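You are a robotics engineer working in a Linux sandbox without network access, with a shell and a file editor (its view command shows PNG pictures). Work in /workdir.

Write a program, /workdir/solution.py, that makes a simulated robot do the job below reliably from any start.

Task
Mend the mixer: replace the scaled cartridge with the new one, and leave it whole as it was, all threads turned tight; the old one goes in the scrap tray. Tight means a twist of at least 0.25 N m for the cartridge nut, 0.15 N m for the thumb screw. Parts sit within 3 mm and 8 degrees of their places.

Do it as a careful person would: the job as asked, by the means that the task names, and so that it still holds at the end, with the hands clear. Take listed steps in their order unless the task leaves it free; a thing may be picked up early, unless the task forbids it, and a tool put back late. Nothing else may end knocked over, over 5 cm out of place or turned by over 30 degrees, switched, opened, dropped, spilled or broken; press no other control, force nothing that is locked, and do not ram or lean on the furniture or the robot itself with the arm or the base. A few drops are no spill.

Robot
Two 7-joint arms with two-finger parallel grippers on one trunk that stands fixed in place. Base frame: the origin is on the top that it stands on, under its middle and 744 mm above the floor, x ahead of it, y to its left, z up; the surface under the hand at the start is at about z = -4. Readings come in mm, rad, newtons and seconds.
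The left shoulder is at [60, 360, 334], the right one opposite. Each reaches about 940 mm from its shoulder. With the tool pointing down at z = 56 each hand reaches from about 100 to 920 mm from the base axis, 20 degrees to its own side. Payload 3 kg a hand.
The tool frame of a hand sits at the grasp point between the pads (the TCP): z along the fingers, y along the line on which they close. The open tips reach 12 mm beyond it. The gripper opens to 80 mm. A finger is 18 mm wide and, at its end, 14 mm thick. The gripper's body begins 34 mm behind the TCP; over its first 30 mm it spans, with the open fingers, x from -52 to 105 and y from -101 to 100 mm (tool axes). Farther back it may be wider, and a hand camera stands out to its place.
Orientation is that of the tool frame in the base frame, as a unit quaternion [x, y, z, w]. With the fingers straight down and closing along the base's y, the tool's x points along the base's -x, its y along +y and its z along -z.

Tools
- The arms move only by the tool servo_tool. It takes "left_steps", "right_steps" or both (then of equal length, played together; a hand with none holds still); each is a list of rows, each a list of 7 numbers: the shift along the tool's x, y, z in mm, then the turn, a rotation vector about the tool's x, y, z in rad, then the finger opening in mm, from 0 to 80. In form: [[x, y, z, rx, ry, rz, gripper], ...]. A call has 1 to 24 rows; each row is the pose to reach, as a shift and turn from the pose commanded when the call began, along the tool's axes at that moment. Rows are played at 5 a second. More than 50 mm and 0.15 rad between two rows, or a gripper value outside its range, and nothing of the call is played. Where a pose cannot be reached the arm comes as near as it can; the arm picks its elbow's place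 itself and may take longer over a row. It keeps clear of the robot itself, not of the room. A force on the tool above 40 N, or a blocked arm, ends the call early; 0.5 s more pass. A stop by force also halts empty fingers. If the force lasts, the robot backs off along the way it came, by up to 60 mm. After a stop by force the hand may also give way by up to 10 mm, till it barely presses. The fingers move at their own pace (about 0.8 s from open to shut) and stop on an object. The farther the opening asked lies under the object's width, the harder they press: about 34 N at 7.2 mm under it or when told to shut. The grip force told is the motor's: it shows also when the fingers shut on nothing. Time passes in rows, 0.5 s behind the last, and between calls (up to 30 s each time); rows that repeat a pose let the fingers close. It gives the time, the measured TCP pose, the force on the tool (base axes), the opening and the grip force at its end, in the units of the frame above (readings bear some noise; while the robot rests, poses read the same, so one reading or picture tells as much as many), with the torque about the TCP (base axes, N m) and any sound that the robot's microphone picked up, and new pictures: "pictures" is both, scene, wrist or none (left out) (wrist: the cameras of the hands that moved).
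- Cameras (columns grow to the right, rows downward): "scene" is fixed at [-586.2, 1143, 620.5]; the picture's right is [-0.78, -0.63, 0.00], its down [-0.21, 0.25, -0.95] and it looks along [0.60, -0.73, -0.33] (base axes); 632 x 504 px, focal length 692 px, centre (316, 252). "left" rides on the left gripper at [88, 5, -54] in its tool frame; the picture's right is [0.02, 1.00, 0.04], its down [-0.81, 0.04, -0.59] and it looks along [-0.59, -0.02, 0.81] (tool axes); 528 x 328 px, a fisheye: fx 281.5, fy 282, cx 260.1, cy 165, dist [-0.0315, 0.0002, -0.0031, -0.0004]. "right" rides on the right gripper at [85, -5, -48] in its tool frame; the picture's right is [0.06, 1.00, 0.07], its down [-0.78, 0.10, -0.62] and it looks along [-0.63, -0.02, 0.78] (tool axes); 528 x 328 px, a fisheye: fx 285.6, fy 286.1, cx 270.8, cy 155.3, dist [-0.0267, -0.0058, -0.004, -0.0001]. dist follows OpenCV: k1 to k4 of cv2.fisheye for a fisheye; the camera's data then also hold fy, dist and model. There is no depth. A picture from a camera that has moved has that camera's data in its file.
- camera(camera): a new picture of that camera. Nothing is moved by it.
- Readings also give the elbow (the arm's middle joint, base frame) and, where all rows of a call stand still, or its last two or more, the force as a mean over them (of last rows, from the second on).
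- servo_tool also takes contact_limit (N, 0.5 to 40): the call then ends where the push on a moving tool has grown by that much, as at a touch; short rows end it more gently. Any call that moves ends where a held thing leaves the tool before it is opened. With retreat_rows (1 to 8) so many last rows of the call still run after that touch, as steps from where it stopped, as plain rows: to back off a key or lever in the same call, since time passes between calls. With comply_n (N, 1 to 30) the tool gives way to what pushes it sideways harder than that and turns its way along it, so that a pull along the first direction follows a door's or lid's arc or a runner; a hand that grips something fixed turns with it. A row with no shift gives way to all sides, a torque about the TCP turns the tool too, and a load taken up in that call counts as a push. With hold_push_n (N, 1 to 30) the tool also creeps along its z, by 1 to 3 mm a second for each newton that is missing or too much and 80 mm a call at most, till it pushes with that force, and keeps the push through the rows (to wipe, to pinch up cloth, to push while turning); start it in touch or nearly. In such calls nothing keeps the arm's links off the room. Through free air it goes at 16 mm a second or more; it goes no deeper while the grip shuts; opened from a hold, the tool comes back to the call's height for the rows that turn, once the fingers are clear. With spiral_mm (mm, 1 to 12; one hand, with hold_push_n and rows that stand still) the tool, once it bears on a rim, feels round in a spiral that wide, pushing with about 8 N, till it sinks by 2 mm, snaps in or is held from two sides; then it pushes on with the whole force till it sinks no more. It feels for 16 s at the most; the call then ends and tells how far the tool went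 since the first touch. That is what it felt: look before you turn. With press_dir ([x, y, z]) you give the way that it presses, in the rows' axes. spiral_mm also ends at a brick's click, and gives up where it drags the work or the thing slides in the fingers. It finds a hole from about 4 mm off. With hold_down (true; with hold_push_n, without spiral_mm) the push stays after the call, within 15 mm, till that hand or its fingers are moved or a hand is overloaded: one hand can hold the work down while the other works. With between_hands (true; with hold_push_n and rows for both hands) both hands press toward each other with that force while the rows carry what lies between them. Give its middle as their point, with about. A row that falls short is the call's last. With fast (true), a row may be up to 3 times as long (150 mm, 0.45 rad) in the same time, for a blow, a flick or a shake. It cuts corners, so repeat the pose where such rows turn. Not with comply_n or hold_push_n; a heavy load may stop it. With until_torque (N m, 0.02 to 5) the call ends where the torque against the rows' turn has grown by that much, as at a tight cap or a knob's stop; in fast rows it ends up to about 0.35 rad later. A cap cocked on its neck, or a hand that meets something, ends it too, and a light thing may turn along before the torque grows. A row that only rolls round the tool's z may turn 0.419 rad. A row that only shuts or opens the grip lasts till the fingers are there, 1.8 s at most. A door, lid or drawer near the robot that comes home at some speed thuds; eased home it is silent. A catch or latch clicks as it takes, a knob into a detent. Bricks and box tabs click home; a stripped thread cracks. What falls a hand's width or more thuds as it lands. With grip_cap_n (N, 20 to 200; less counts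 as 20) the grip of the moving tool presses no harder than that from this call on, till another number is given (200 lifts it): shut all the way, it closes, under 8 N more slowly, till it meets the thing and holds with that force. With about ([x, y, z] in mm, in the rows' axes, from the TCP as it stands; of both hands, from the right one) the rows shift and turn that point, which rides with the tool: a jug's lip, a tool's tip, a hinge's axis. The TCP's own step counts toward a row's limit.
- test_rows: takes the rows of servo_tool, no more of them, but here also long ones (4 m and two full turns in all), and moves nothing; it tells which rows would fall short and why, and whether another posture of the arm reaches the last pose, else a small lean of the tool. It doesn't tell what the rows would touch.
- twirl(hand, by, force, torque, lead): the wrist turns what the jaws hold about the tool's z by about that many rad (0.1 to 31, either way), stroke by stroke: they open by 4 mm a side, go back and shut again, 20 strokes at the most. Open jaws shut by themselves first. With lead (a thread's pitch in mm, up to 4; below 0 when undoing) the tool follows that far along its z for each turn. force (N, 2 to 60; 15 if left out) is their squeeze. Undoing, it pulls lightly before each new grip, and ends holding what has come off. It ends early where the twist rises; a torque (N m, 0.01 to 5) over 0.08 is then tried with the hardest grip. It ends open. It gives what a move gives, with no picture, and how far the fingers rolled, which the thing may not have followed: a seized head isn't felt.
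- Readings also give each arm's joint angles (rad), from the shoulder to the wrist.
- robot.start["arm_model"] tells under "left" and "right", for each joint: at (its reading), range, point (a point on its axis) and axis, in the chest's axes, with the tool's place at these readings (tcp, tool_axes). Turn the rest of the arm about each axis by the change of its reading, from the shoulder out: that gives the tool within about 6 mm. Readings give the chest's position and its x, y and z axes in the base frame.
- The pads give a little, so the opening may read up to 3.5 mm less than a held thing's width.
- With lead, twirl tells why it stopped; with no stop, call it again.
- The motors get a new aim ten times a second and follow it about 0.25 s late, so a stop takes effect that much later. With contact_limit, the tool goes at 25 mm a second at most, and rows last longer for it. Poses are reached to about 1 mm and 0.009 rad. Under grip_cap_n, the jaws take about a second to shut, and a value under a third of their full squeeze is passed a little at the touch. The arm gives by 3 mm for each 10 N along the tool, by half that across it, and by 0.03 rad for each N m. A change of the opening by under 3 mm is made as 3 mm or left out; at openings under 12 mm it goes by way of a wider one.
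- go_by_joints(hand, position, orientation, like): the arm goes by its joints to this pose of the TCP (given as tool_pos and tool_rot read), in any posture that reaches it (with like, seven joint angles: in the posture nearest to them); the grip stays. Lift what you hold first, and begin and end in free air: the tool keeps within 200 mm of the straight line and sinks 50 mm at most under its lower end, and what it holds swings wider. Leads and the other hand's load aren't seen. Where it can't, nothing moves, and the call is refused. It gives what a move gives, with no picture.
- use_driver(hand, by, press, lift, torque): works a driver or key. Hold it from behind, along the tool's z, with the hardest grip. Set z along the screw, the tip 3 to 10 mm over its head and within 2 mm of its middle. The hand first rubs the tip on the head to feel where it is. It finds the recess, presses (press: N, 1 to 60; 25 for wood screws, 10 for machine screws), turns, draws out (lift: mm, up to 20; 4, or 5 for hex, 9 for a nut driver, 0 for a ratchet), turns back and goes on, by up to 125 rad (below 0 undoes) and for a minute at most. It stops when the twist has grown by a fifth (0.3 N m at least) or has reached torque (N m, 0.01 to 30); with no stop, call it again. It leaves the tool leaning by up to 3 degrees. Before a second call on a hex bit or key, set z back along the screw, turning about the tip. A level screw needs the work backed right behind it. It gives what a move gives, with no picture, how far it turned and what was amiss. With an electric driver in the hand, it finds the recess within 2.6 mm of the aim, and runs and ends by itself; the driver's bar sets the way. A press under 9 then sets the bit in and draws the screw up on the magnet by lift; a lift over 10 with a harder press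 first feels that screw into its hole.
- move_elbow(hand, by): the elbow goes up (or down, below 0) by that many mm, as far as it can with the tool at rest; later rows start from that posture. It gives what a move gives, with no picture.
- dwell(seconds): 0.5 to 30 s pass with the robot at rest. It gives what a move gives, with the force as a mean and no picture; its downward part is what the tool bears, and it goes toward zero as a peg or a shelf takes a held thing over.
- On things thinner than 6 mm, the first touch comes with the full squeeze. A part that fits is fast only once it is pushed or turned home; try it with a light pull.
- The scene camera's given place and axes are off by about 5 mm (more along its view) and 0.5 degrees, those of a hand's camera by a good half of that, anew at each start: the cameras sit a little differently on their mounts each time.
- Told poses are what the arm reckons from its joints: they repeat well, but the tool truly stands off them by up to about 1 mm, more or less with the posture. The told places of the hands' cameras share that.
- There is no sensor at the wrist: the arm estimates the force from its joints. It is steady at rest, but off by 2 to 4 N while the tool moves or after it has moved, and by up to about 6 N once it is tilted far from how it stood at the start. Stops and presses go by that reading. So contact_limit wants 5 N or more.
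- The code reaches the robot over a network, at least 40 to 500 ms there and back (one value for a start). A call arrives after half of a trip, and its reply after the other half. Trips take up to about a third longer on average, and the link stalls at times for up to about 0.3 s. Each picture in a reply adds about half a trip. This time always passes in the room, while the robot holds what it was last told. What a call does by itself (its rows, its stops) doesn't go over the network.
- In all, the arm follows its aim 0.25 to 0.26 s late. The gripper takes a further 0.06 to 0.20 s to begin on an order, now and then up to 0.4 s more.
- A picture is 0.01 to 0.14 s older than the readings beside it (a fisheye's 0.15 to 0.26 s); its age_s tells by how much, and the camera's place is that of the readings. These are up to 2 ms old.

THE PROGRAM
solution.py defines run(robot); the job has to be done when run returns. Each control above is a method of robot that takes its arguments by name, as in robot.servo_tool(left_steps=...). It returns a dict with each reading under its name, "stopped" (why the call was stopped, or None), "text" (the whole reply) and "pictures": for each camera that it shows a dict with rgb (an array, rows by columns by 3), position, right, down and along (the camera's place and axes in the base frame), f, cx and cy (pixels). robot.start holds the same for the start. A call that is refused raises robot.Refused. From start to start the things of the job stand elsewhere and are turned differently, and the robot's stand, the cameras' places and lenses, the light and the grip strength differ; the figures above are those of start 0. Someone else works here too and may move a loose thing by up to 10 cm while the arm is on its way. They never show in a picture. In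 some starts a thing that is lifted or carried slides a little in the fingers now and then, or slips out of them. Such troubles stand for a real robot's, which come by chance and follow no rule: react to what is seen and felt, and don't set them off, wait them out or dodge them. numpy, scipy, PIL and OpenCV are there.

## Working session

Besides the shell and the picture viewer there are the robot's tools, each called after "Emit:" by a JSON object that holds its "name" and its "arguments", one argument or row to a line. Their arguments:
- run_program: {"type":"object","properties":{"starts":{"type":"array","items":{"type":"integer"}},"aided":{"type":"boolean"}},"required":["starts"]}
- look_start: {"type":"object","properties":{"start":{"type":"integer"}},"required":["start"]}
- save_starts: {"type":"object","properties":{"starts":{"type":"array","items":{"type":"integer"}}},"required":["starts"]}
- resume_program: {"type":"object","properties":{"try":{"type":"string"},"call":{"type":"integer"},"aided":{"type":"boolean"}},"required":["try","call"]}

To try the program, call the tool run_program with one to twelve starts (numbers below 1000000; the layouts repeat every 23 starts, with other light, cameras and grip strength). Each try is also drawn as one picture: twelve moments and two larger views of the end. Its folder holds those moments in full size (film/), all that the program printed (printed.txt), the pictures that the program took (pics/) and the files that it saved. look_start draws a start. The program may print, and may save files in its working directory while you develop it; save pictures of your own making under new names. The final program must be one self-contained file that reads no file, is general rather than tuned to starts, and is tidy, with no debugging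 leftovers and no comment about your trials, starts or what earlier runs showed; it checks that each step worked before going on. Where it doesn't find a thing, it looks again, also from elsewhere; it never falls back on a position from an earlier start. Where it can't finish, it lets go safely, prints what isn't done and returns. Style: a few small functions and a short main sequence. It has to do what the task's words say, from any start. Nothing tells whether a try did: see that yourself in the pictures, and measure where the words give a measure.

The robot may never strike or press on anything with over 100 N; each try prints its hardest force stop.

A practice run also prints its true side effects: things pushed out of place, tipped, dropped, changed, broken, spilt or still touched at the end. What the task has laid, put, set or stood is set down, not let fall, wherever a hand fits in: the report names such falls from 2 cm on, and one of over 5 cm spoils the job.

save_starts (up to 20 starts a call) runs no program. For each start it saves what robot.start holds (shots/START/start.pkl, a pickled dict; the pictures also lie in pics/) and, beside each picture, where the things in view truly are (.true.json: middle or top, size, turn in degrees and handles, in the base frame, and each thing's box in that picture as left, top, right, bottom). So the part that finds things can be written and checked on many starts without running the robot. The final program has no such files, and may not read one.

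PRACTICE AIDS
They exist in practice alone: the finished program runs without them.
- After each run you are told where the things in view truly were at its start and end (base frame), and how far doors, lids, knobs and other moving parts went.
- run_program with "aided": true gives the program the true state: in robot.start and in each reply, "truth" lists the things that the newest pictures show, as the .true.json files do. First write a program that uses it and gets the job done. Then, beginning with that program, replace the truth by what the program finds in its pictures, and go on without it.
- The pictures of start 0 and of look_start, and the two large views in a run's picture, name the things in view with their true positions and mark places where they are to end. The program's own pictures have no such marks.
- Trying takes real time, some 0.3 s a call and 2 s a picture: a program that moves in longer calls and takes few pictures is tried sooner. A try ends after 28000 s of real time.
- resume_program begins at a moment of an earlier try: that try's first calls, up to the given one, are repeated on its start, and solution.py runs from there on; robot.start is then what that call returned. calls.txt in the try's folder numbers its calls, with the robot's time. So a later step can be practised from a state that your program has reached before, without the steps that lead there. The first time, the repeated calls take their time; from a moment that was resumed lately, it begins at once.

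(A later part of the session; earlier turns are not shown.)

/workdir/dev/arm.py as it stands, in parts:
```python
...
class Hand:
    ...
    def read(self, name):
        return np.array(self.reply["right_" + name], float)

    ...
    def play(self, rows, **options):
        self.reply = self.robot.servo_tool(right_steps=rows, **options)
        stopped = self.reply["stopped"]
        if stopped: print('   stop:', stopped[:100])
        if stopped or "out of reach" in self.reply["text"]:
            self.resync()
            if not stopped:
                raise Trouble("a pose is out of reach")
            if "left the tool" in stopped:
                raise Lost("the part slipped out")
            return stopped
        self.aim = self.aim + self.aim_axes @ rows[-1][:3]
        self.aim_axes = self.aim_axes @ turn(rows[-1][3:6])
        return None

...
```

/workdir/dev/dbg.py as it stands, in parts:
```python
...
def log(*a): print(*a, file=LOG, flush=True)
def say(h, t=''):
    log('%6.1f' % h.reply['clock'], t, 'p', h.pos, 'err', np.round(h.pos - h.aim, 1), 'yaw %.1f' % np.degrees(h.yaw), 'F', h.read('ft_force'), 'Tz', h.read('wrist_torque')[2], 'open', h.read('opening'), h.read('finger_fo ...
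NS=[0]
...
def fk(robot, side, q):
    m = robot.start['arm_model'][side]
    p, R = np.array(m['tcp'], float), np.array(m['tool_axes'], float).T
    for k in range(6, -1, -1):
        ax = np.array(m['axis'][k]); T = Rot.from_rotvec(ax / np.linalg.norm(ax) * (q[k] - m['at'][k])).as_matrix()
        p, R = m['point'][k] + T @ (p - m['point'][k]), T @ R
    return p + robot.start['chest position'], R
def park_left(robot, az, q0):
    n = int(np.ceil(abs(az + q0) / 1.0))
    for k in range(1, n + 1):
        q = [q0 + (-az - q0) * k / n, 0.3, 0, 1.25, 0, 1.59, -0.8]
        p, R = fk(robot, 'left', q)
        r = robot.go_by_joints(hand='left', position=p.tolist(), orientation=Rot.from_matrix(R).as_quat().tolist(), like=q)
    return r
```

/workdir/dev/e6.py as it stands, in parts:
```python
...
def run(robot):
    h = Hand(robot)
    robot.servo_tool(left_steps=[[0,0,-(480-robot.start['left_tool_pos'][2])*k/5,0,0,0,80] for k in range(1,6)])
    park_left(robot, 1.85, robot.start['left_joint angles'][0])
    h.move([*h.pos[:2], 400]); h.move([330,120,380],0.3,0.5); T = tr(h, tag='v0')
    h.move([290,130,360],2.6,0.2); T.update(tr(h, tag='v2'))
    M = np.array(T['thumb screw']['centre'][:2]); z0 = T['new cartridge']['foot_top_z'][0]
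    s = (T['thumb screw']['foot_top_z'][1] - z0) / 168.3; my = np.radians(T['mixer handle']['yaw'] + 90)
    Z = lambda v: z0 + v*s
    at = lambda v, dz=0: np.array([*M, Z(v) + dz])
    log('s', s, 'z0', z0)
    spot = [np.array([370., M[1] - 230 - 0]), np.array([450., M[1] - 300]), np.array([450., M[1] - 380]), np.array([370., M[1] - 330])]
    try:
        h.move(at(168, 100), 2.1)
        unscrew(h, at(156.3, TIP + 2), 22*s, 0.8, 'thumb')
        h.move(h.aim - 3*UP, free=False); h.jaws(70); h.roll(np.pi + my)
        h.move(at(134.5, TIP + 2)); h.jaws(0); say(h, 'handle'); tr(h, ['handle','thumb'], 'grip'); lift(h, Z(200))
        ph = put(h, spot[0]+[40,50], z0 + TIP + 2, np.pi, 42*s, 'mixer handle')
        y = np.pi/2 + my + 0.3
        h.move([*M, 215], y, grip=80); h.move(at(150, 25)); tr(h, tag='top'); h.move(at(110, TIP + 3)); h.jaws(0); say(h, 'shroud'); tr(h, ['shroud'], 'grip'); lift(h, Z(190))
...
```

View /workdir/runs/015_start28/film.png

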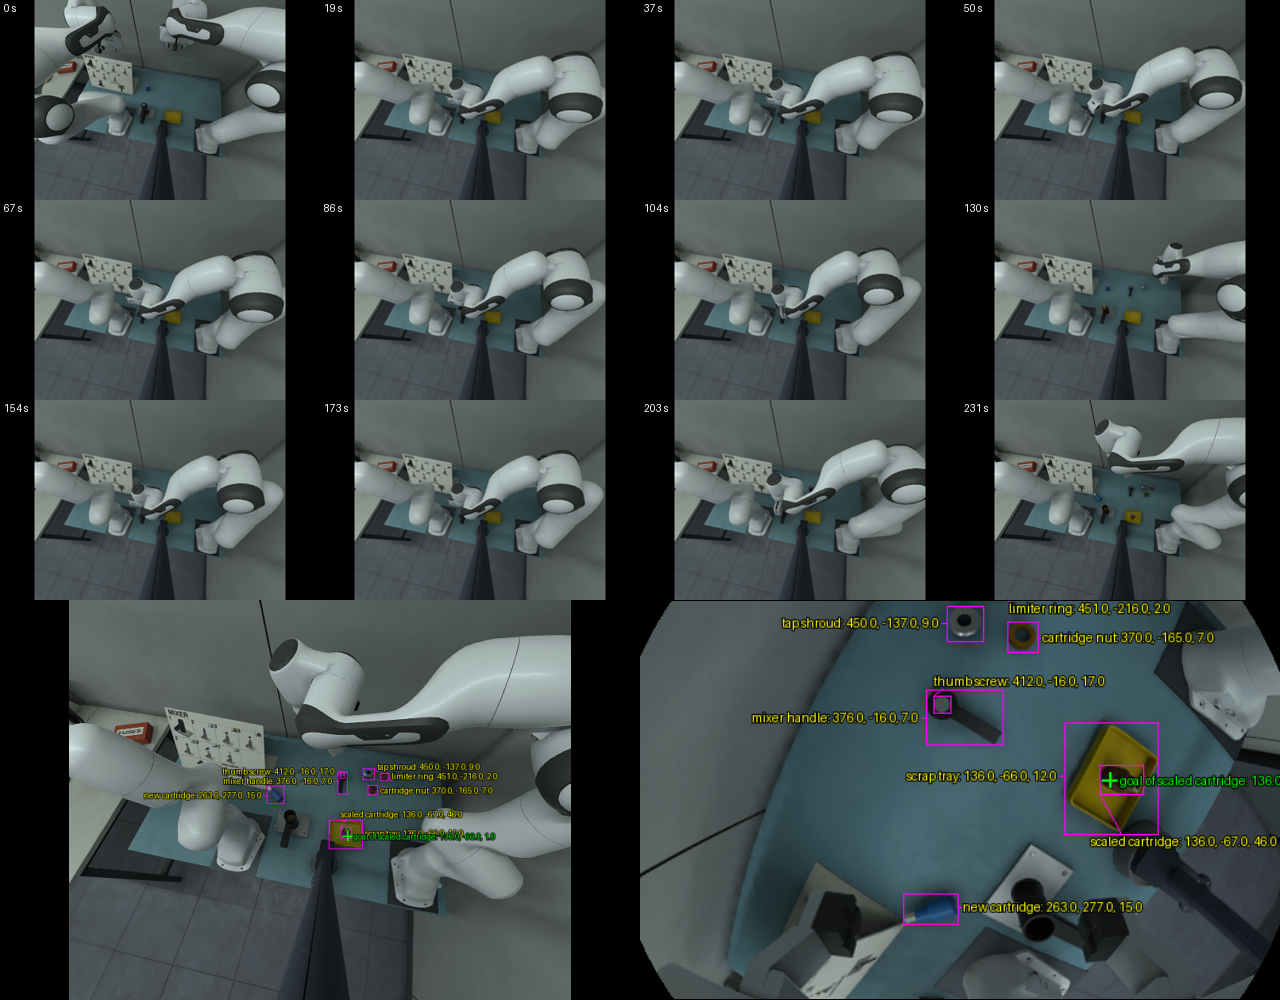

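```bash
cd /workdir; python3 - <<'E'
s=open('dev/dbg.py').read()
a=s.index('def park_left')
s=s[:a]+'''def park_left(robot, az, q0):
    n = int(np.ceil(abs(az + q0) / 1.2))
    qs = [[q0 + (-az - q0) * k / n, -0.55, 0, 2.15, 0, 1.54, -0.5] for k in range(0, n + 1)] + [[-az, 0.25, 0, 1.1, 0, 1.79, -0.5]]
    for q in qs:
        p, R = fk(robot, 'left', q)
        r = robot.go_by_joints(hand='left', position=p.tolist(), orientation=Rot.from_matrix(R).as_quat().tolist(), like=q)
        log('left', r['left_tool_pos'], r['left_joint angles'], r['stopped'])
    return r
'''
s=s.replace("('left','right','chest','clock')","('left','right','chest','clock','head','stops so')")
open('dev/dbg.py','w').write(s)
s=open('dev/e6.py').read()
s=s.replace("    robot.servo_tool(left_steps=[[0,0,-(480-robot.start['left_tool_pos'][2])*k/5,0,0,0,80] for k in range(1,6)])\n","")
s=s.replace("np.array([450., M[1] - 300]), np.array([450., M[1] - 380]), np.array([370., M[1] - 330])","np.array([420., M[1] - 280]), np.array([420., M[1] - 360]), np.array([340., M[1] - 320])")
open('dev/e6.py','w').write(s)
s=open('dev/arm.py').read()
s=s.replace("print('   stop:'","log('   stop:'")
open('dev/arm.py','w').write(s)
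E
cat dev/arm.py dev/dbg.py dev/e6.py > solution.py
```

```text
(no output)
```

Emit:
{"name": "run_program", "arguments": {
  "starts": [51,74,97,64,68,91,61,65],
  "aided": true
}}

```text
start 51: the program ran to its end; ended at 435 s after 327 calls; force stops 0; side effects: none; picture: runs/016_start51/film.png
truly, at the start (base frame, mm): new cartridge middle [361.0, 203.0, 42.0], turned 14.0 degrees; mixer handle middle [107.0, 164.0, 149.0], turned -91.0 degrees; tap shroud middle [142.0, 164.0, 124.0], turned -91.0 degrees; thumb screw middle [142.0, 164.0, 159.0], turned 67.0 degrees; scrap top [136.0, -66.0, 1.0], turned -86.0 degrees; leaflet middle [387.0, 529.0, 128.0], turned -93.0 degrees
truly, at the end (base frame, mm): new cartridge middle [142.0, 164.0, 109.0], turned 88.0 degrees; mixer handle middle [107.0, 165.0, 148.0], turned -92.0 degrees; tap shroud middle [142.0, 163.0, 126.0], turned -89.0 degrees; thumb screw middle [142.0, 164.0, 162.0], turned -70.0 degrees; scaled cartridge middle [135.0, -66.0, 46.0], turned -91.0 degrees; scrap top [136.0, -66.0, 1.0], turned -86.0 degrees; scrap tray middle [136.0, -66.0, 12.0], turned -86.0 degrees; screw rest middle [130.0, 507.0, 7.0], turned -58.0 degrees

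start 74: the program ran to its end; ended at 593 s after 362 calls; force stops 0; side effects: none; picture: runs/016_start74/film.png
truly, at the start (base frame, mm): new cartridge middle [361.0, 203.0, 42.0], turned 14.0 degrees; mixer handle middle [107.0, 164.0, 149.0], turned -91.0 degrees; tap shroud middle [142.0, 164.0, 124.0], turned -91.0 degrees; thumb screw middle [142.0, 164.0, 159.0], turned 67.0 degrees; scrap top [136.0, -66.0, 1.0], turned -86.0 degrees; leaflet middle [387.0, 529.0, 128.0], turned -93.0 degrees; screw rest middle [130.0, 507.0, 7.0], turned -58.0 degrees
truly, at the end (base frame, mm): new cartridge middle [142.0, 164.0, 109.0], turned 89.0 degrees; mixer handle middle [107.0, 164.0, 149.0], turned -90.0 degrees; tap shroud middle [143.0, 164.0, 126.0], turned -91.0 degrees; thumb screw middle [142.0, 164.0, 159.0], turned -176.0 degrees; scaled cartridge middle [135.0, -66.0, 46.0], turned -91.0 degrees; scrap top [136.0, -66.0, 1.0], turned -86.0 degrees; scrap tray middle [136.0, -66.0, 12.0], turned -86.0 degrees; screw rest middle [130.0, 507.0, 7.0], turned -58.0 degrees

start 97: the program ran to its end; ended at 392 s after 306 calls; force stops 0; side effects: none; picture: runs/016_start97/film.png
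truly, at the start (base frame, mm): new cartridge middle [361.0, 203.0, 42.0], turned 14.0 degrees; mixer handle middle [107.0, 164.0, 149.0], turned -91.0 degrees; tap shroud middle [142.0, 164.0, 124.0], turned -91.0 degrees; thumb screw middle [142.0, 164.0, 159.0], turned 67.0 degrees; scrap top [136.0, -66.0, 1.0], turned -86.0 degrees; leaflet middle [387.0, 529.0, 128.0], turned -93.0 degrees
truly, at the end (base frame, mm): new cartridge middle [142.0, 164.0, 109.0], turned 89.0 degrees; mixer handle middle [107.0, 165.0, 148.0], turned -91.0 degrees; tap shroud middle [142.0, 164.0, 126.0], turned -91.0 degrees; thumb screw middle [142.0, 164.0, 162.0], turned -49.0 degrees; scaled cartridge middle [136.0, -66.0, 46.0], turned -91.0 degrees; scrap top [136.0, -66.0, 1.0], turned -86.0 degrees; scrap tray middle [136.0, -66.0, 12.0], turned -86.0 degrees; screw rest middle [130.0, 507.0, 7.0], turned -58.0 degrees

start 64: the program ran to its end; ended at 505 s after 362 calls; force stops 0; side effects: none; picture: runs/016_start64/film.png
truly, at the start (base frame, mm): new cartridge middle [287.0, 307.0, 32.0], turned 17.0 degrees; mixer handle middle [136.0, 147.0, 131.0], turned -100.0 degrees; tap shroud middle [168.0, 141.0, 108.0], turned -100.0 degrees; scrap top [162.0, -74.0, -6.0], turned -85.0 degrees; leaflet middle [517.0, 324.0, 127.0], turned -94.0 degrees; screw rest middle [246.0, 452.0, 0.0], turned -149.0 degrees
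truly, at the end (base frame, mm): new cartridge middle [168.0, 142.0, 94.0], turned 81.0 degrees; mixer handle middle [135.0, 146.0, 131.0], turned -98.0 degrees; tap shroud middle [168.0, 141.0, 110.0], turned -100.0 degrees; thumb screw middle [168.0, 141.0, 140.0], turned 48.0 degrees; scaled cartridge middle [162.0, -71.0, 36.0], turned -100.0 degrees; scrap top [162.0, -74.0, -6.0], turned -85.0 degrees; scrap tray middle [162.0, -74.0, 5.0], turned -85.0 degrees; screw rest middle [246.0, 452.0, 0.0], turned -149.0 degrees; leaflet middle [517.0, 324.0, 127.0], turned -94.0 degrees

start 68: the program ran to its end; ended at 402 s after 298 calls; force stops 0; side effects: none; picture: runs/016_start68/film.png
truly, at the start (base frame, mm): new cartridge middle [269.0, 258.0, 42.0], turned 175.0 degrees; mixer handle middle [143.0, 209.0, 146.0], turned -98.0 degrees; tap shroud middle [177.0, 204.0, 122.0], turned -98.0 degrees; thumb screw middle [177.0, 204.0, 155.0], turned -98.0 degrees; scrap top [165.0, -36.0, 3.0], turned -100.0 degrees; leaflet middle [430.0, 586.0, 122.0], turned -85.0 degrees; screw rest middle [177.0, 508.0, 9.0], turned -58.0 degrees
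truly, at the end (base frame, mm): new cartridge middle [177.0, 205.0, 108.0], turned -98.0 degrees; mixer handle middle [143.0, 209.0, 146.0], turned -98.0 degrees; tap shroud middle [177.0, 204.0, 123.0], turned -98.0 degrees; thumb screw middle [177.0, 204.0, 158.0], turned 171.0 degrees; scaled cartridge middle [166.0, -33.0, 46.0], turned -98.0 degrees; scrap top [165.0, -36.0, 3.0], turned -100.0 degrees; scrap tray middle [165.0, -36.0, 13.0], turned -100.0 degrees; screw rest middle [177.0, 508.0, 9.0], turned -58.0 degrees

start 91: the program ran to its end; ended at 683 s after 354 calls; force stops 0; side effects: none; picture: runs/016_start91/film.png
truly, at the start (base frame, mm): new cartridge middle [269.0, 258.0, 42.0], turned 175.0 degrees; mixer handle middle [143.0, 209.0, 146.0], turned -98.0 degrees; tap shroud middle [177.0, 204.0, 122.0], turned -98.0 degrees; thumb screw middle [177.0, 204.0, 155.0], turned -98.0 degrees; leaflet middle [429.0, 586.0, 122.0], turned -85.0 degrees; screw rest middle [177.0, 508.0, 9.0], turned -58.0 degrees
truly, at the end (base frame, mm): new cartridge middle [177.0, 205.0, 107.0], turned -98.0 degrees; mixer handle middle [143.0, 208.0, 146.0], turned -96.0 degrees; tap shroud middle [177.0, 205.0, 123.0], turned -99.0 degrees; thumb screw middle [177.0, 204.0, 155.0], turned 23.0 degrees; scaled cartridge middle [165.0, -36.0, 46.0], turned -98.0 degrees; scrap top [165.0, -36.0, 3.0], turned -100.0 degrees; scrap tray middle [165.0, -36.0, 13.0], turned -100.0 degrees; screw rest middle [177.0, 508.0, 9.0], turned -58.0 degrees

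start 61: the program crashed; ended at 244 s after 154 calls; force stops 0; side effects: none; picture: runs/016_start61/film.png
truly, at the start (base frame, mm): new cartridge middle [236.0, 287.0, 37.0], turned -3.0 degrees; mixer handle middle [152.0, 108.0, 144.0], turned -92.0 degrees; tap shroud middle [187.0, 107.0, 120.0], turned -92.0 degrees; thumb screw middle [187.0, 107.0, 156.0], turned -86.0 degrees; scrap top [209.0, -114.0, -5.0], turned -79.0 degrees; leaflet middle [472.0, 389.0, 127.0], turned -104.0 degrees
truly, at the end (base frame, mm): new cartridge middle [236.0, 287.0, 37.0], turned -3.0 degrees; limiter ring middle [421.0, -252.0, -4.0], turned -91.0 degrees; mixer handle middle [375.0, -74.0, 2.0], turned -89.0 degrees; cartridge nut middle [340.0, -214.0, 2.0], turned -134.0 degrees; tap shroud middle [421.0, -173.0, 4.0], turned -92.0 degrees; thumb screw middle [410.0, -74.0, 12.0], turned 13.0 degrees; scaled cartridge middle [209.0, -114.0, 41.0], turned -92.0 degrees; scrap top [209.0, -114.0, -5.0], turned -79.0 degrees; screw rest middle [164.0, 433.0, 2.0], turned -81.0 degrees; leaflet middle [472.0, 389.0, 127.0], turned -104.0 degrees
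Traceback (most recent call last):
  File "solution.py", line 227, in run
    h.move([*C['centre'][:2], Z(110)], yn); h.move([*C['centre'][:2], Z(66.5) + TIP + 1]); h.jaws(0); say(h, 'new'); tr(h, ['new'], 'grip')
    ~~~~~~^^^^^^^^^^^^^^^^^^^^^^^^^^^^^^^^
  File "solution.py", line 84, in move
    stopped = self.play([self.row(p[:3], tool_axes(*p[3:])) for p in part], **options)
  File "solution.py", line 67, in play
    raise Trouble("a pose is out of reach")
<run_path>.Trouble: a pose is out of reach

During handling of the above exception, another exception occurred:

Traceback (most recent call last):
  File "solution.py", line 238, in run
    say(h, 'TROUBLE %s' % e); h.jaws(80); h.move([*h.pos[:2], 330]); h.move([330,50,380],2.1,0.4); tr(h, ['e','u'], 'lost')
                                          ~~~~~~^^^^^^^^^^^^^^^^^^^
  File "solution.py", line 84, in move
    stopped = self.play([self.row(p[:3], tool_axes(*p[3:])) for p in part], **options)
  File "solution.py", line 67, in play
    raise Trouble("a pose is out of reach")
<run_path>.Trouble: a pose is out of reach

start 65: the program ran to its end; ended at 502 s after 346 calls; force stops 0; side effects: none; picture: runs/016_start65/film.png
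truly, at the start (base frame, mm): new cartridge middle [200.0, 229.0, 36.0], turned -17.0 degrees; mixer handle middle [142.0, 129.0, 132.0], turned -104.0 degrees; tap shroud middle [172.0, 121.0, 110.0], turned -104.0 degrees; thumb screw middle [172.0, 121.0, 142.0], turned 155.0 degrees; leaflet middle [546.0, 356.0, 135.0], turned -115.0 degrees; screw rest middle [237.0, 449.0, 5.0], turned -126.0 degrees
truly, at the end (base frame, mm): new cartridge middle [172.0, 121.0, 96.0], turned -104.0 degrees; mixer handle middle [141.0, 128.0, 133.0], turned -102.0 degrees; tap shroud middle [172.0, 121.0, 112.0], turned -105.0 degrees; thumb screw middle [172.0, 121.0, 141.0], turned -55.0 degrees; scaled cartridge middle [148.0, -118.0, 40.0], turned -104.0 degrees; scrap tray middle [148.0, -117.0, 11.0], turned -96.0 degrees; screw rest middle [237.0, 449.0, 5.0], turned -126.0 degrees
```

```bash
cd /workdir; grep -E "TROUBLE" runs/016*/log.txt | cut -c1-140;  grep -o "heard[^']*" runs/016*/log.txt
```

```text
runs/016_start61/log.txt: 241.0 TROUBLE a pose is out of reach p [236.3 286.7 118.3] err [0. 0. 0.] yaw 86.7 F [ 0.7  0.8 -1.2] Tz -0.03 ope
runs/016_start65/log.txt:heard: pop
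runs/016_start74/log.txt:heard: pop
```

```bash
cd /workdir && ls dev runs && cat dev/arm.py && cat dev/dbg.py && cat dev/e6.py
```

```text
dev:
arm.py
dbg.py
e1.py
e2.py
e3.py
e4.py
e5.py
e6.py
lib0.py
m.png
m1.png
mont.py
ov.py
ov0.png
ov1.png
ov2.png
ov3.png

runs:
002_start1
004_start10
005_start10
006_start10
007_start10
008_start10
009_start10
010_start10
011_start23
011_start27
012_start23
012_start27
013_start24
013_start26
013_start27
013_start28
013_start29
013_start30
013_start34
013_start35
013_start39
013_start41
013_start44
013_start45
014_start20
014_start27
015_start10
015_start28
016_start51
016_start61
016_start64
016_start65
016_start68
016_start74
016_start91
016_start97
import re

import cv2
import numpy as np
from scipy.optimize import least_squares
from scipy.spatial.transform import Rotation as Rot

UP = np.array([0.0, 0.0, 1.0])
TIP = 12.0


class Trouble(Exception):
    """A step did not work."""


class Lost(Trouble):
    """The part is not in the fingers."""


def wrap(angle, period=2 * np.pi):
    return (angle + period / 2) % period - period / 2


def turn(vector):
    return Rot.from_rotvec(vector).as_matrix()


def tool_axes(yaw, lean=0.0):
    return turn(yaw * UP) @ np.diag([-1.0, 1.0, -1.0]) @ turn([0.0, lean, 0.0])


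class Hand:
    def __init__(self, robot):
        self.robot, self.reply = robot, robot.start
        self.grip = 0.0 if self.read("finger_force") > 5 else min(80.0, float(self.read("opening")))
        self.resync()

    def read(self, name):
        return np.array(self.reply["right_" + name], float)

    @property
    def pos(self):
        return self.read("tool_pos")

    @property
    def axes(self):
        return Rot.from_quat(self.read("tool_rot")).as_matrix()

    def resync(self):
        self.aim, self.aim_axes = self.pos, self.axes
        near = 1.0 - self.read("joint angles")[6]
        self.yaw = near + wrap(np.arctan2(-self.axes[0, 1], self.axes[1, 1]) - near)
        local = tool_axes(self.yaw).T @ self.axes[:, 2]
        self.lean = np.arctan2(local[0], local[2])

    def row(self, pos, axes):
        spin = Rot.from_matrix(self.aim_axes.T @ axes).as_rotvec()
        return [float(v) for v in (*self.aim_axes.T @ (pos - self.aim), *spin, self.grip)]

    def play(self, rows, **options):
        self.reply = self.robot.servo_tool(right_steps=rows, **options)
        stopped = self.reply["stopped"]
        if stopped: log('   stop:', stopped[:100])
        if stopped or "out of reach" in self.reply["text"]:
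            self.resync()
            if not stopped:
                raise Trouble("a pose is out of reach")
            if "left the tool" in stopped:
                raise Lost("the part slipped out")
            return stopped
        self.aim = self.aim + self.aim_axes @ rows[-1][:3]
        self.aim_axes = self.aim_axes @ turn(rows[-1][3:6])
        return None

    def move(self, pos, yaw=None, lean=0.0, grip=None, step=48.0, free=True, **options):
        yaw = self.yaw if yaw is None else yaw
        self.grip = self.grip if grip is None else min(grip, 80.0)
        start, goal = np.array([*self.aim, self.yaw, self.lean]), np.array([*pos, yaw, lean])
        gap = goal - start
        count = int(np.ceil(max(np.linalg.norm(gap[:3]) / step, np.linalg.norm(gap[3:]) / 0.13, 1)))
        path = np.linspace(start, goal, count + 1)[1:]
        for first in range(0, count, 24):
            part = path[first:first + 24]
            stopped = self.play([self.row(p[:3], tool_axes(*p[3:])) for p in part], **options)
            if stopped:
                return stopped
            self.yaw, self.lean = part[-1][3:]
        if free:
            self.aim = self.aim + 0.3 * (self.pos - self.aim)
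            self.aim_axes = turn(0.3 * Rot.from_matrix(self.axes @ self.aim_axes.T).as_rotvec()) @ self.aim_axes
        return None

    def roll(self, yaw, pace=0.41, **options):
        by = self.yaw - yaw
        count = int(np.ceil(max(abs(by) / pace, 1)))
        for first in range(0, count, 24):
            n = min(24, count - first)
            stopped = self.play([[0, 0, 0, 0, 0, by * k / count, self.grip] for k in range(1, n + 1)], **options)
            if stopped:
                return stopped
            self.yaw -= by * n / count
        return None

    def jaws(self, opening):
        self.grip = min(opening, 80.0)
        self.play([[0, 0, 0, 0, 0, 0, self.grip]] * 2)
        return float(self.read("opening"))

    def first_blocked(self, poses):
        text = self.robot.test_rows(right_steps=[self.row(np.array(p), tool_axes(*a)) for p, *a in poses])["text"]
        found = re.search(r"short: row (\d+)", text)
        return int(found.group(1)) - 1 if found else len(poses)

    def roll_range(self, pos, middle=2.1):
        ends = []
        for way in (-1, 1):
            yaws = middle + way * np.linspace(0, 2.2, 16)
            ends.append(yaws[max(self.first_blocked([(pos, y) for y in yaws]) - 2, 0)])
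        return ends
import pickle
LOG = open('log.txt', 'w')
def log(*a): print(*a, file=LOG, flush=True)
def say(h, t=''):
    log('%6.1f' % h.reply['clock'], t, 'p', h.pos, 'err', np.round(h.pos - h.aim, 1), 'yaw %.1f' % np.degrees(h.yaw), 'F', h.read('ft_force'), 'Tz', h.read('wrist_torque')[2], 'open', h.read('opening'), h.read('finger_force'), [l for l in h.reply['text'].split('\n') if not l.startswith(('left','right','chest','clock','head','stops so'))])
NS=[0]
def tr(h, only=(), tag=''):
    r = h.robot.camera(camera='right'); pic = r['pictures']['right']
    pic.update(tool_p=h.pos, tool_R=h.axes, truth=r.get('truth'), opening=h.read('opening'))
    NS[0]+=1; pickle.dump(pic, open('p%03d_%s.pkl' % (NS[0], tag), 'wb'))
    for t in pic['truth'] or []:
        if any(o in t['name'] for o in only): log('       ', tag, t['name'], t.get('centre'), 'yaw', t['yaw'], 'tilt', t.get('tilt'), t.get('foot_top_z'), 'rel', np.round(h.axes.T@(np.array(t.get('centre',t.get('top')))-h.pos),1))
    return {t['name']: t for t in pic['truth'] or []}
def fk(robot, side, q):
    m = robot.start['arm_model'][side]
    p, R = np.array(m['tcp'], float), np.array(m['tool_axes'], float).T
    for k in range(6, -1, -1):
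        ax = np.array(m['axis'][k]); T = Rot.from_rotvec(ax / np.linalg.norm(ax) * (q[k] - m['at'][k])).as_matrix()
        p, R = m['point'][k] + T @ (p - m['point'][k]), T @ R
    return p + robot.start['chest position'], R
def park_left(robot, az, q0):
    n = int(np.ceil(abs(az + q0) / 1.2))
    qs = [[q0 + (-az - q0) * k / n, -0.55, 0, 2.15, 0, 1.54, -0.5] for k in range(0, n + 1)] + [[-az, 0.25, 0, 1.1, 0, 1.79, -0.5]]
    for q in qs:
        p, R = fk(robot, 'left', q)
        r = robot.go_by_joints(hand='left', position=p.tolist(), orientation=Rot.from_matrix(R).as_quat().tolist(), like=q)
        log('left', r['left_tool_pos'], r['left_joint angles'], r['stopped'])
    return r
def unscrew(h, p, width, pitch, name):
    p = np.array(p, float)
    h.move(p + 45*UP, 2.1, grip=width+14); h.move(p, step=20)
    lo, hi = h.roll_range(p); log('range', lo, hi)
    turned = 0
    while turned < 40:
        h.roll(lo); h.move(p + UP*pitch*min(turned/6.283, 3.6)); h.jaws(0); say(h,'grip')
        h.roll(hi); turned += hi - lo; say(h, 'turned %.1f' % (turned/6.283))
        if turned > 17:
            q = h.aim.copy(); z = h.pos[2]
            h.move(q + 4*UP, free=False); say(h, 'pull'); tr(h, [name])
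            off = h.pos[2] > h.aim[2] - 1.2
            if off: return
            h.move(q, free=False)
        h.jaws(width + 10)
def lift(h, z):
    if h.move(h.aim + 25*UP, step=5, contact_limit=30): say(h,'LIFT STOP')
    h.move([*h.aim[:2], z])
def put(h, xy, z, yaw, width, name):
    h.move([*xy, h.aim[2]], yaw); h.move([*xy, z + 8]); tr(h, [name], 'low')
    h.move([*xy, z - 8], step=2, contact_limit=6); say(h, 'put')
    p = h.pos; h.jaws(width + 16); h.move(p + 45*UP); tr(h, [name], 'parked'); h.move([*xy, 215])
    return p
def fetch(h, p, yaw, width, name):
    h.move([*p[:2], 215], yaw, grip=80); h.move(p + 45*UP); t = tr(h, [name], 'fetch')
    c = t['thumb screw' if 'handle' in name else name]['centre']
    h.move([*c[:2], p[2]+20], grip=width+16); h.move([*c[:2], p[2]]); h.jaws(0); say(h, 'got'); h.move([*c[:2], 225])
def fit(h, M, zstart, zend, name, push=8):
    h.move([*M, h.aim[2]]); h.move([*M, zstart]); t = tr(h, [name], 'above')
    c = t['thumb screw' if 'handle' in name else name]['centre']
    d = M - c[:2]
    xy = h.pos[:2] + d if np.linalg.norm(d) > 1.2 else M
    h.move([*xy, zstart])
    h.move([*xy, zend - 6], step=3, contact_limit=push); say(h, 'fit want %.1f' % zend); tr(h, [name], 'fitted')
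def screw(h, p, width, pitch, name, torque):
    p = np.array(p, float)
    h.move(p, 2.1); lo, hi = h.roll_range(p - 3.6*pitch*UP); turned = 0
    while turned < 40:
        h.roll(hi); h.move(p - UP*pitch*min(turned/6.283, 3.6)); h.jaws(0); say(h,'grip')
        h.move(h.aim - 2*UP, free=False)
        st = h.roll(lo, pace=0.2, until_torque=torque); turned += hi - h.yaw; say(h, 'turned %.2f' % (turned/6.283)); tr(h, [name], 'scr')
        if st: break
        h.jaws(width + 10)
    if h.yaw < lo + 0.8: h.jaws(width + 10); h.roll(2.1); h.jaws(0)
    for k in range(10):
        h.roll(h.yaw - 0.06, pace=0.03); say(h, 'more')
    tr(h, [name], 'scr')
    h.jaws(width + 10); say(h)
def run(robot):
    h = Hand(robot)
    park_left(robot, 1.85, robot.start['left_joint angles'][0])
    h.move([*h.pos[:2], 400]); h.move([330,120,380],0.3,0.5); T = tr(h, tag='v0')
    h.move([290,130,360],2.6,0.2); T.update(tr(h, tag='v2'))
    M = np.array(T['thumb screw']['centre'][:2]); z0 = T['new cartridge']['foot_top_z'][0]
    s = (T['thumb screw']['foot_top_z'][1] - z0) / 168.3; my = np.radians(T['mixer handle']['yaw'] + 90)
    Z = lambda v: z0 + v*s
    at = lambda v, dz=0: np.array([*M, Z(v) + dz])
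    log('s', s, 'z0', z0)
    spot = [np.array([370., M[1] - 230 - 0]), np.array([420., M[1] - 280]), np.array([420., M[1] - 360]), np.array([340., M[1] - 320])]
    try:
        h.move(at(168, 100), 2.1)
        unscrew(h, at(156.3, TIP + 2), 22*s, 0.8, 'thumb')
        h.move(h.aim - 3*UP, free=False); h.jaws(70); h.roll(np.pi + my)
        h.move(at(134.5, TIP + 2)); h.jaws(0); say(h, 'handle'); tr(h, ['handle','thumb'], 'grip'); lift(h, Z(200))
        ph = put(h, spot[0]+[40,50], z0 + TIP + 2, np.pi, 42*s, 'mixer handle')
        y = np.pi/2 + my + 0.3
        h.move([*M, 215], y, grip=80); h.move(at(150, 25)); tr(h, tag='top'); h.move(at(110, TIP + 3)); h.jaws(0); say(h, 'shroud'); tr(h, ['shroud'], 'grip'); lift(h, Z(190))
        ps = put(h, spot[1], z0 + TIP + 3, y, 47*s, 'tap shroud')
        h.move([*M, 215], y, grip=50); h.move(at(150, 25)); tr(h, tag='top'); h.move(at(121, TIP + 1.2)); h.jaws(0); say(h, 'ring'); tr(h, ['ring'], 'grip'); lift(h, Z(190))
        pr = put(h, spot[2], z0 + TIP + 1.2, y, 33*s, 'limiter ring')
        h.move([*M, 215], y, grip=60); h.move(at(150, 25)); tr(h, tag='top')
        unscrew(h, at(112, TIP + 1), 38.5*s, 1.5, 'nut'); lift(h, Z(190)); h.roll(y)
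        pn = put(h, spot[3], z0 + 10*s + TIP + 1, y, 38.5*s, 'cartridge nut')
        yc = np.pi/2 + my
        h.move([*M, 215], yc, grip=40); h.move(at(150, 25)); tr(h, tag='top'); h.move(at(130, TIP + 1)); h.jaws(0); say(h, 'old'); tr(h, ['scaled'], 'grip'); lift(h, Z(215))
        put(h, T['scrap']['top'][:2], Z(66.5) + TIP + 1 + 3, yc, 20, 'scaled')
        C = T['new cartridge']; yn = 2.1 + wrap(np.radians(C['yaw']) - 2.1, np.pi/2)
        h.move([*C['centre'][:2], 215], yn, grip=45); h.move([*C['centre'][:2], Z(120)]); C = tr(h, ['new'], 'new')['new cartridge']
        yn = 2.1 + wrap(np.radians(C['yaw']) - 2.1, np.pi/2)
        h.move([*C['centre'][:2], Z(110)], yn); h.move([*C['centre'][:2], Z(66.5) + TIP + 1]); h.jaws(0); say(h, 'new'); tr(h, ['new'], 'grip')
        h.move([*C['centre'][:2], Z(225)]); yi = 2.3 + wrap(yn - np.radians(C['yaw']) + my - np.pi/2 - 2.3, np.pi)
        h.move([*M, Z(225)], yi)
        fit(h, M, Z(200), Z(130) + TIP + 1, 'new cartridge', 25); h.jaws(50); h.move(at(150, 25)); tr(h, ['new'], 'top'); h.move([*M, 215])
        fetch(h, pn, y, 38.5*s, 'cartridge nut'); fit(h, M, Z(165) + TIP, Z(117) + TIP + 1, 'cartridge nut'); h.jaws(55)
        screw(h, at(117, TIP + 1), 38.5*s, 1.5, 'nut', 0.3); h.move(at(150, 25), y); tr(h, ['nut'], 'top'); h.move([*M, 215])
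        fetch(h, pr, y, 33*s, 'limiter ring'); fit(h, M, Z(155) + TIP, Z(121) + TIP + 1.2, 'limiter ring', 15); h.jaws(55); h.move(at(150, 25)); tr(h, ['ring'], 'top'); h.move([*M, 215])
        fetch(h, ps, y, 47*s, 'tap shroud'); fit(h, M, Z(158) + TIP, Z(110) + TIP + 3, 'tap shroud', 15); h.jaws(70); h.move(at(150, 25)); tr(h, ['shroud'], 'top'); h.move([*M, 215])
        fetch(h, ph, np.pi, 42*s, 'mixer handle'); h.move([*M, 225], np.pi + my); fit(h, M, Z(158) + TIP, Z(134.5) + TIP + 2, 'mixer handle', 15); h.jaws(70); h.move(at(168, 25)); tr(h, ['handle','thumb'], 'top')
        h.jaws(36); screw(h, at(159.3, TIP + 2), 22*s, 0.8, 'thumb', 0.2); h.move(at(168, 60)); tr(h, ['e','u'], 'end')
    except Trouble as e:
        say(h, 'TROUBLE %s' % e); h.jaws(80); h.move([*h.pos[:2], 330]); h.move([330,50,380],2.1,0.4); tr(h, ['e','u'], 'lost')
    print('\n'*1500)
```

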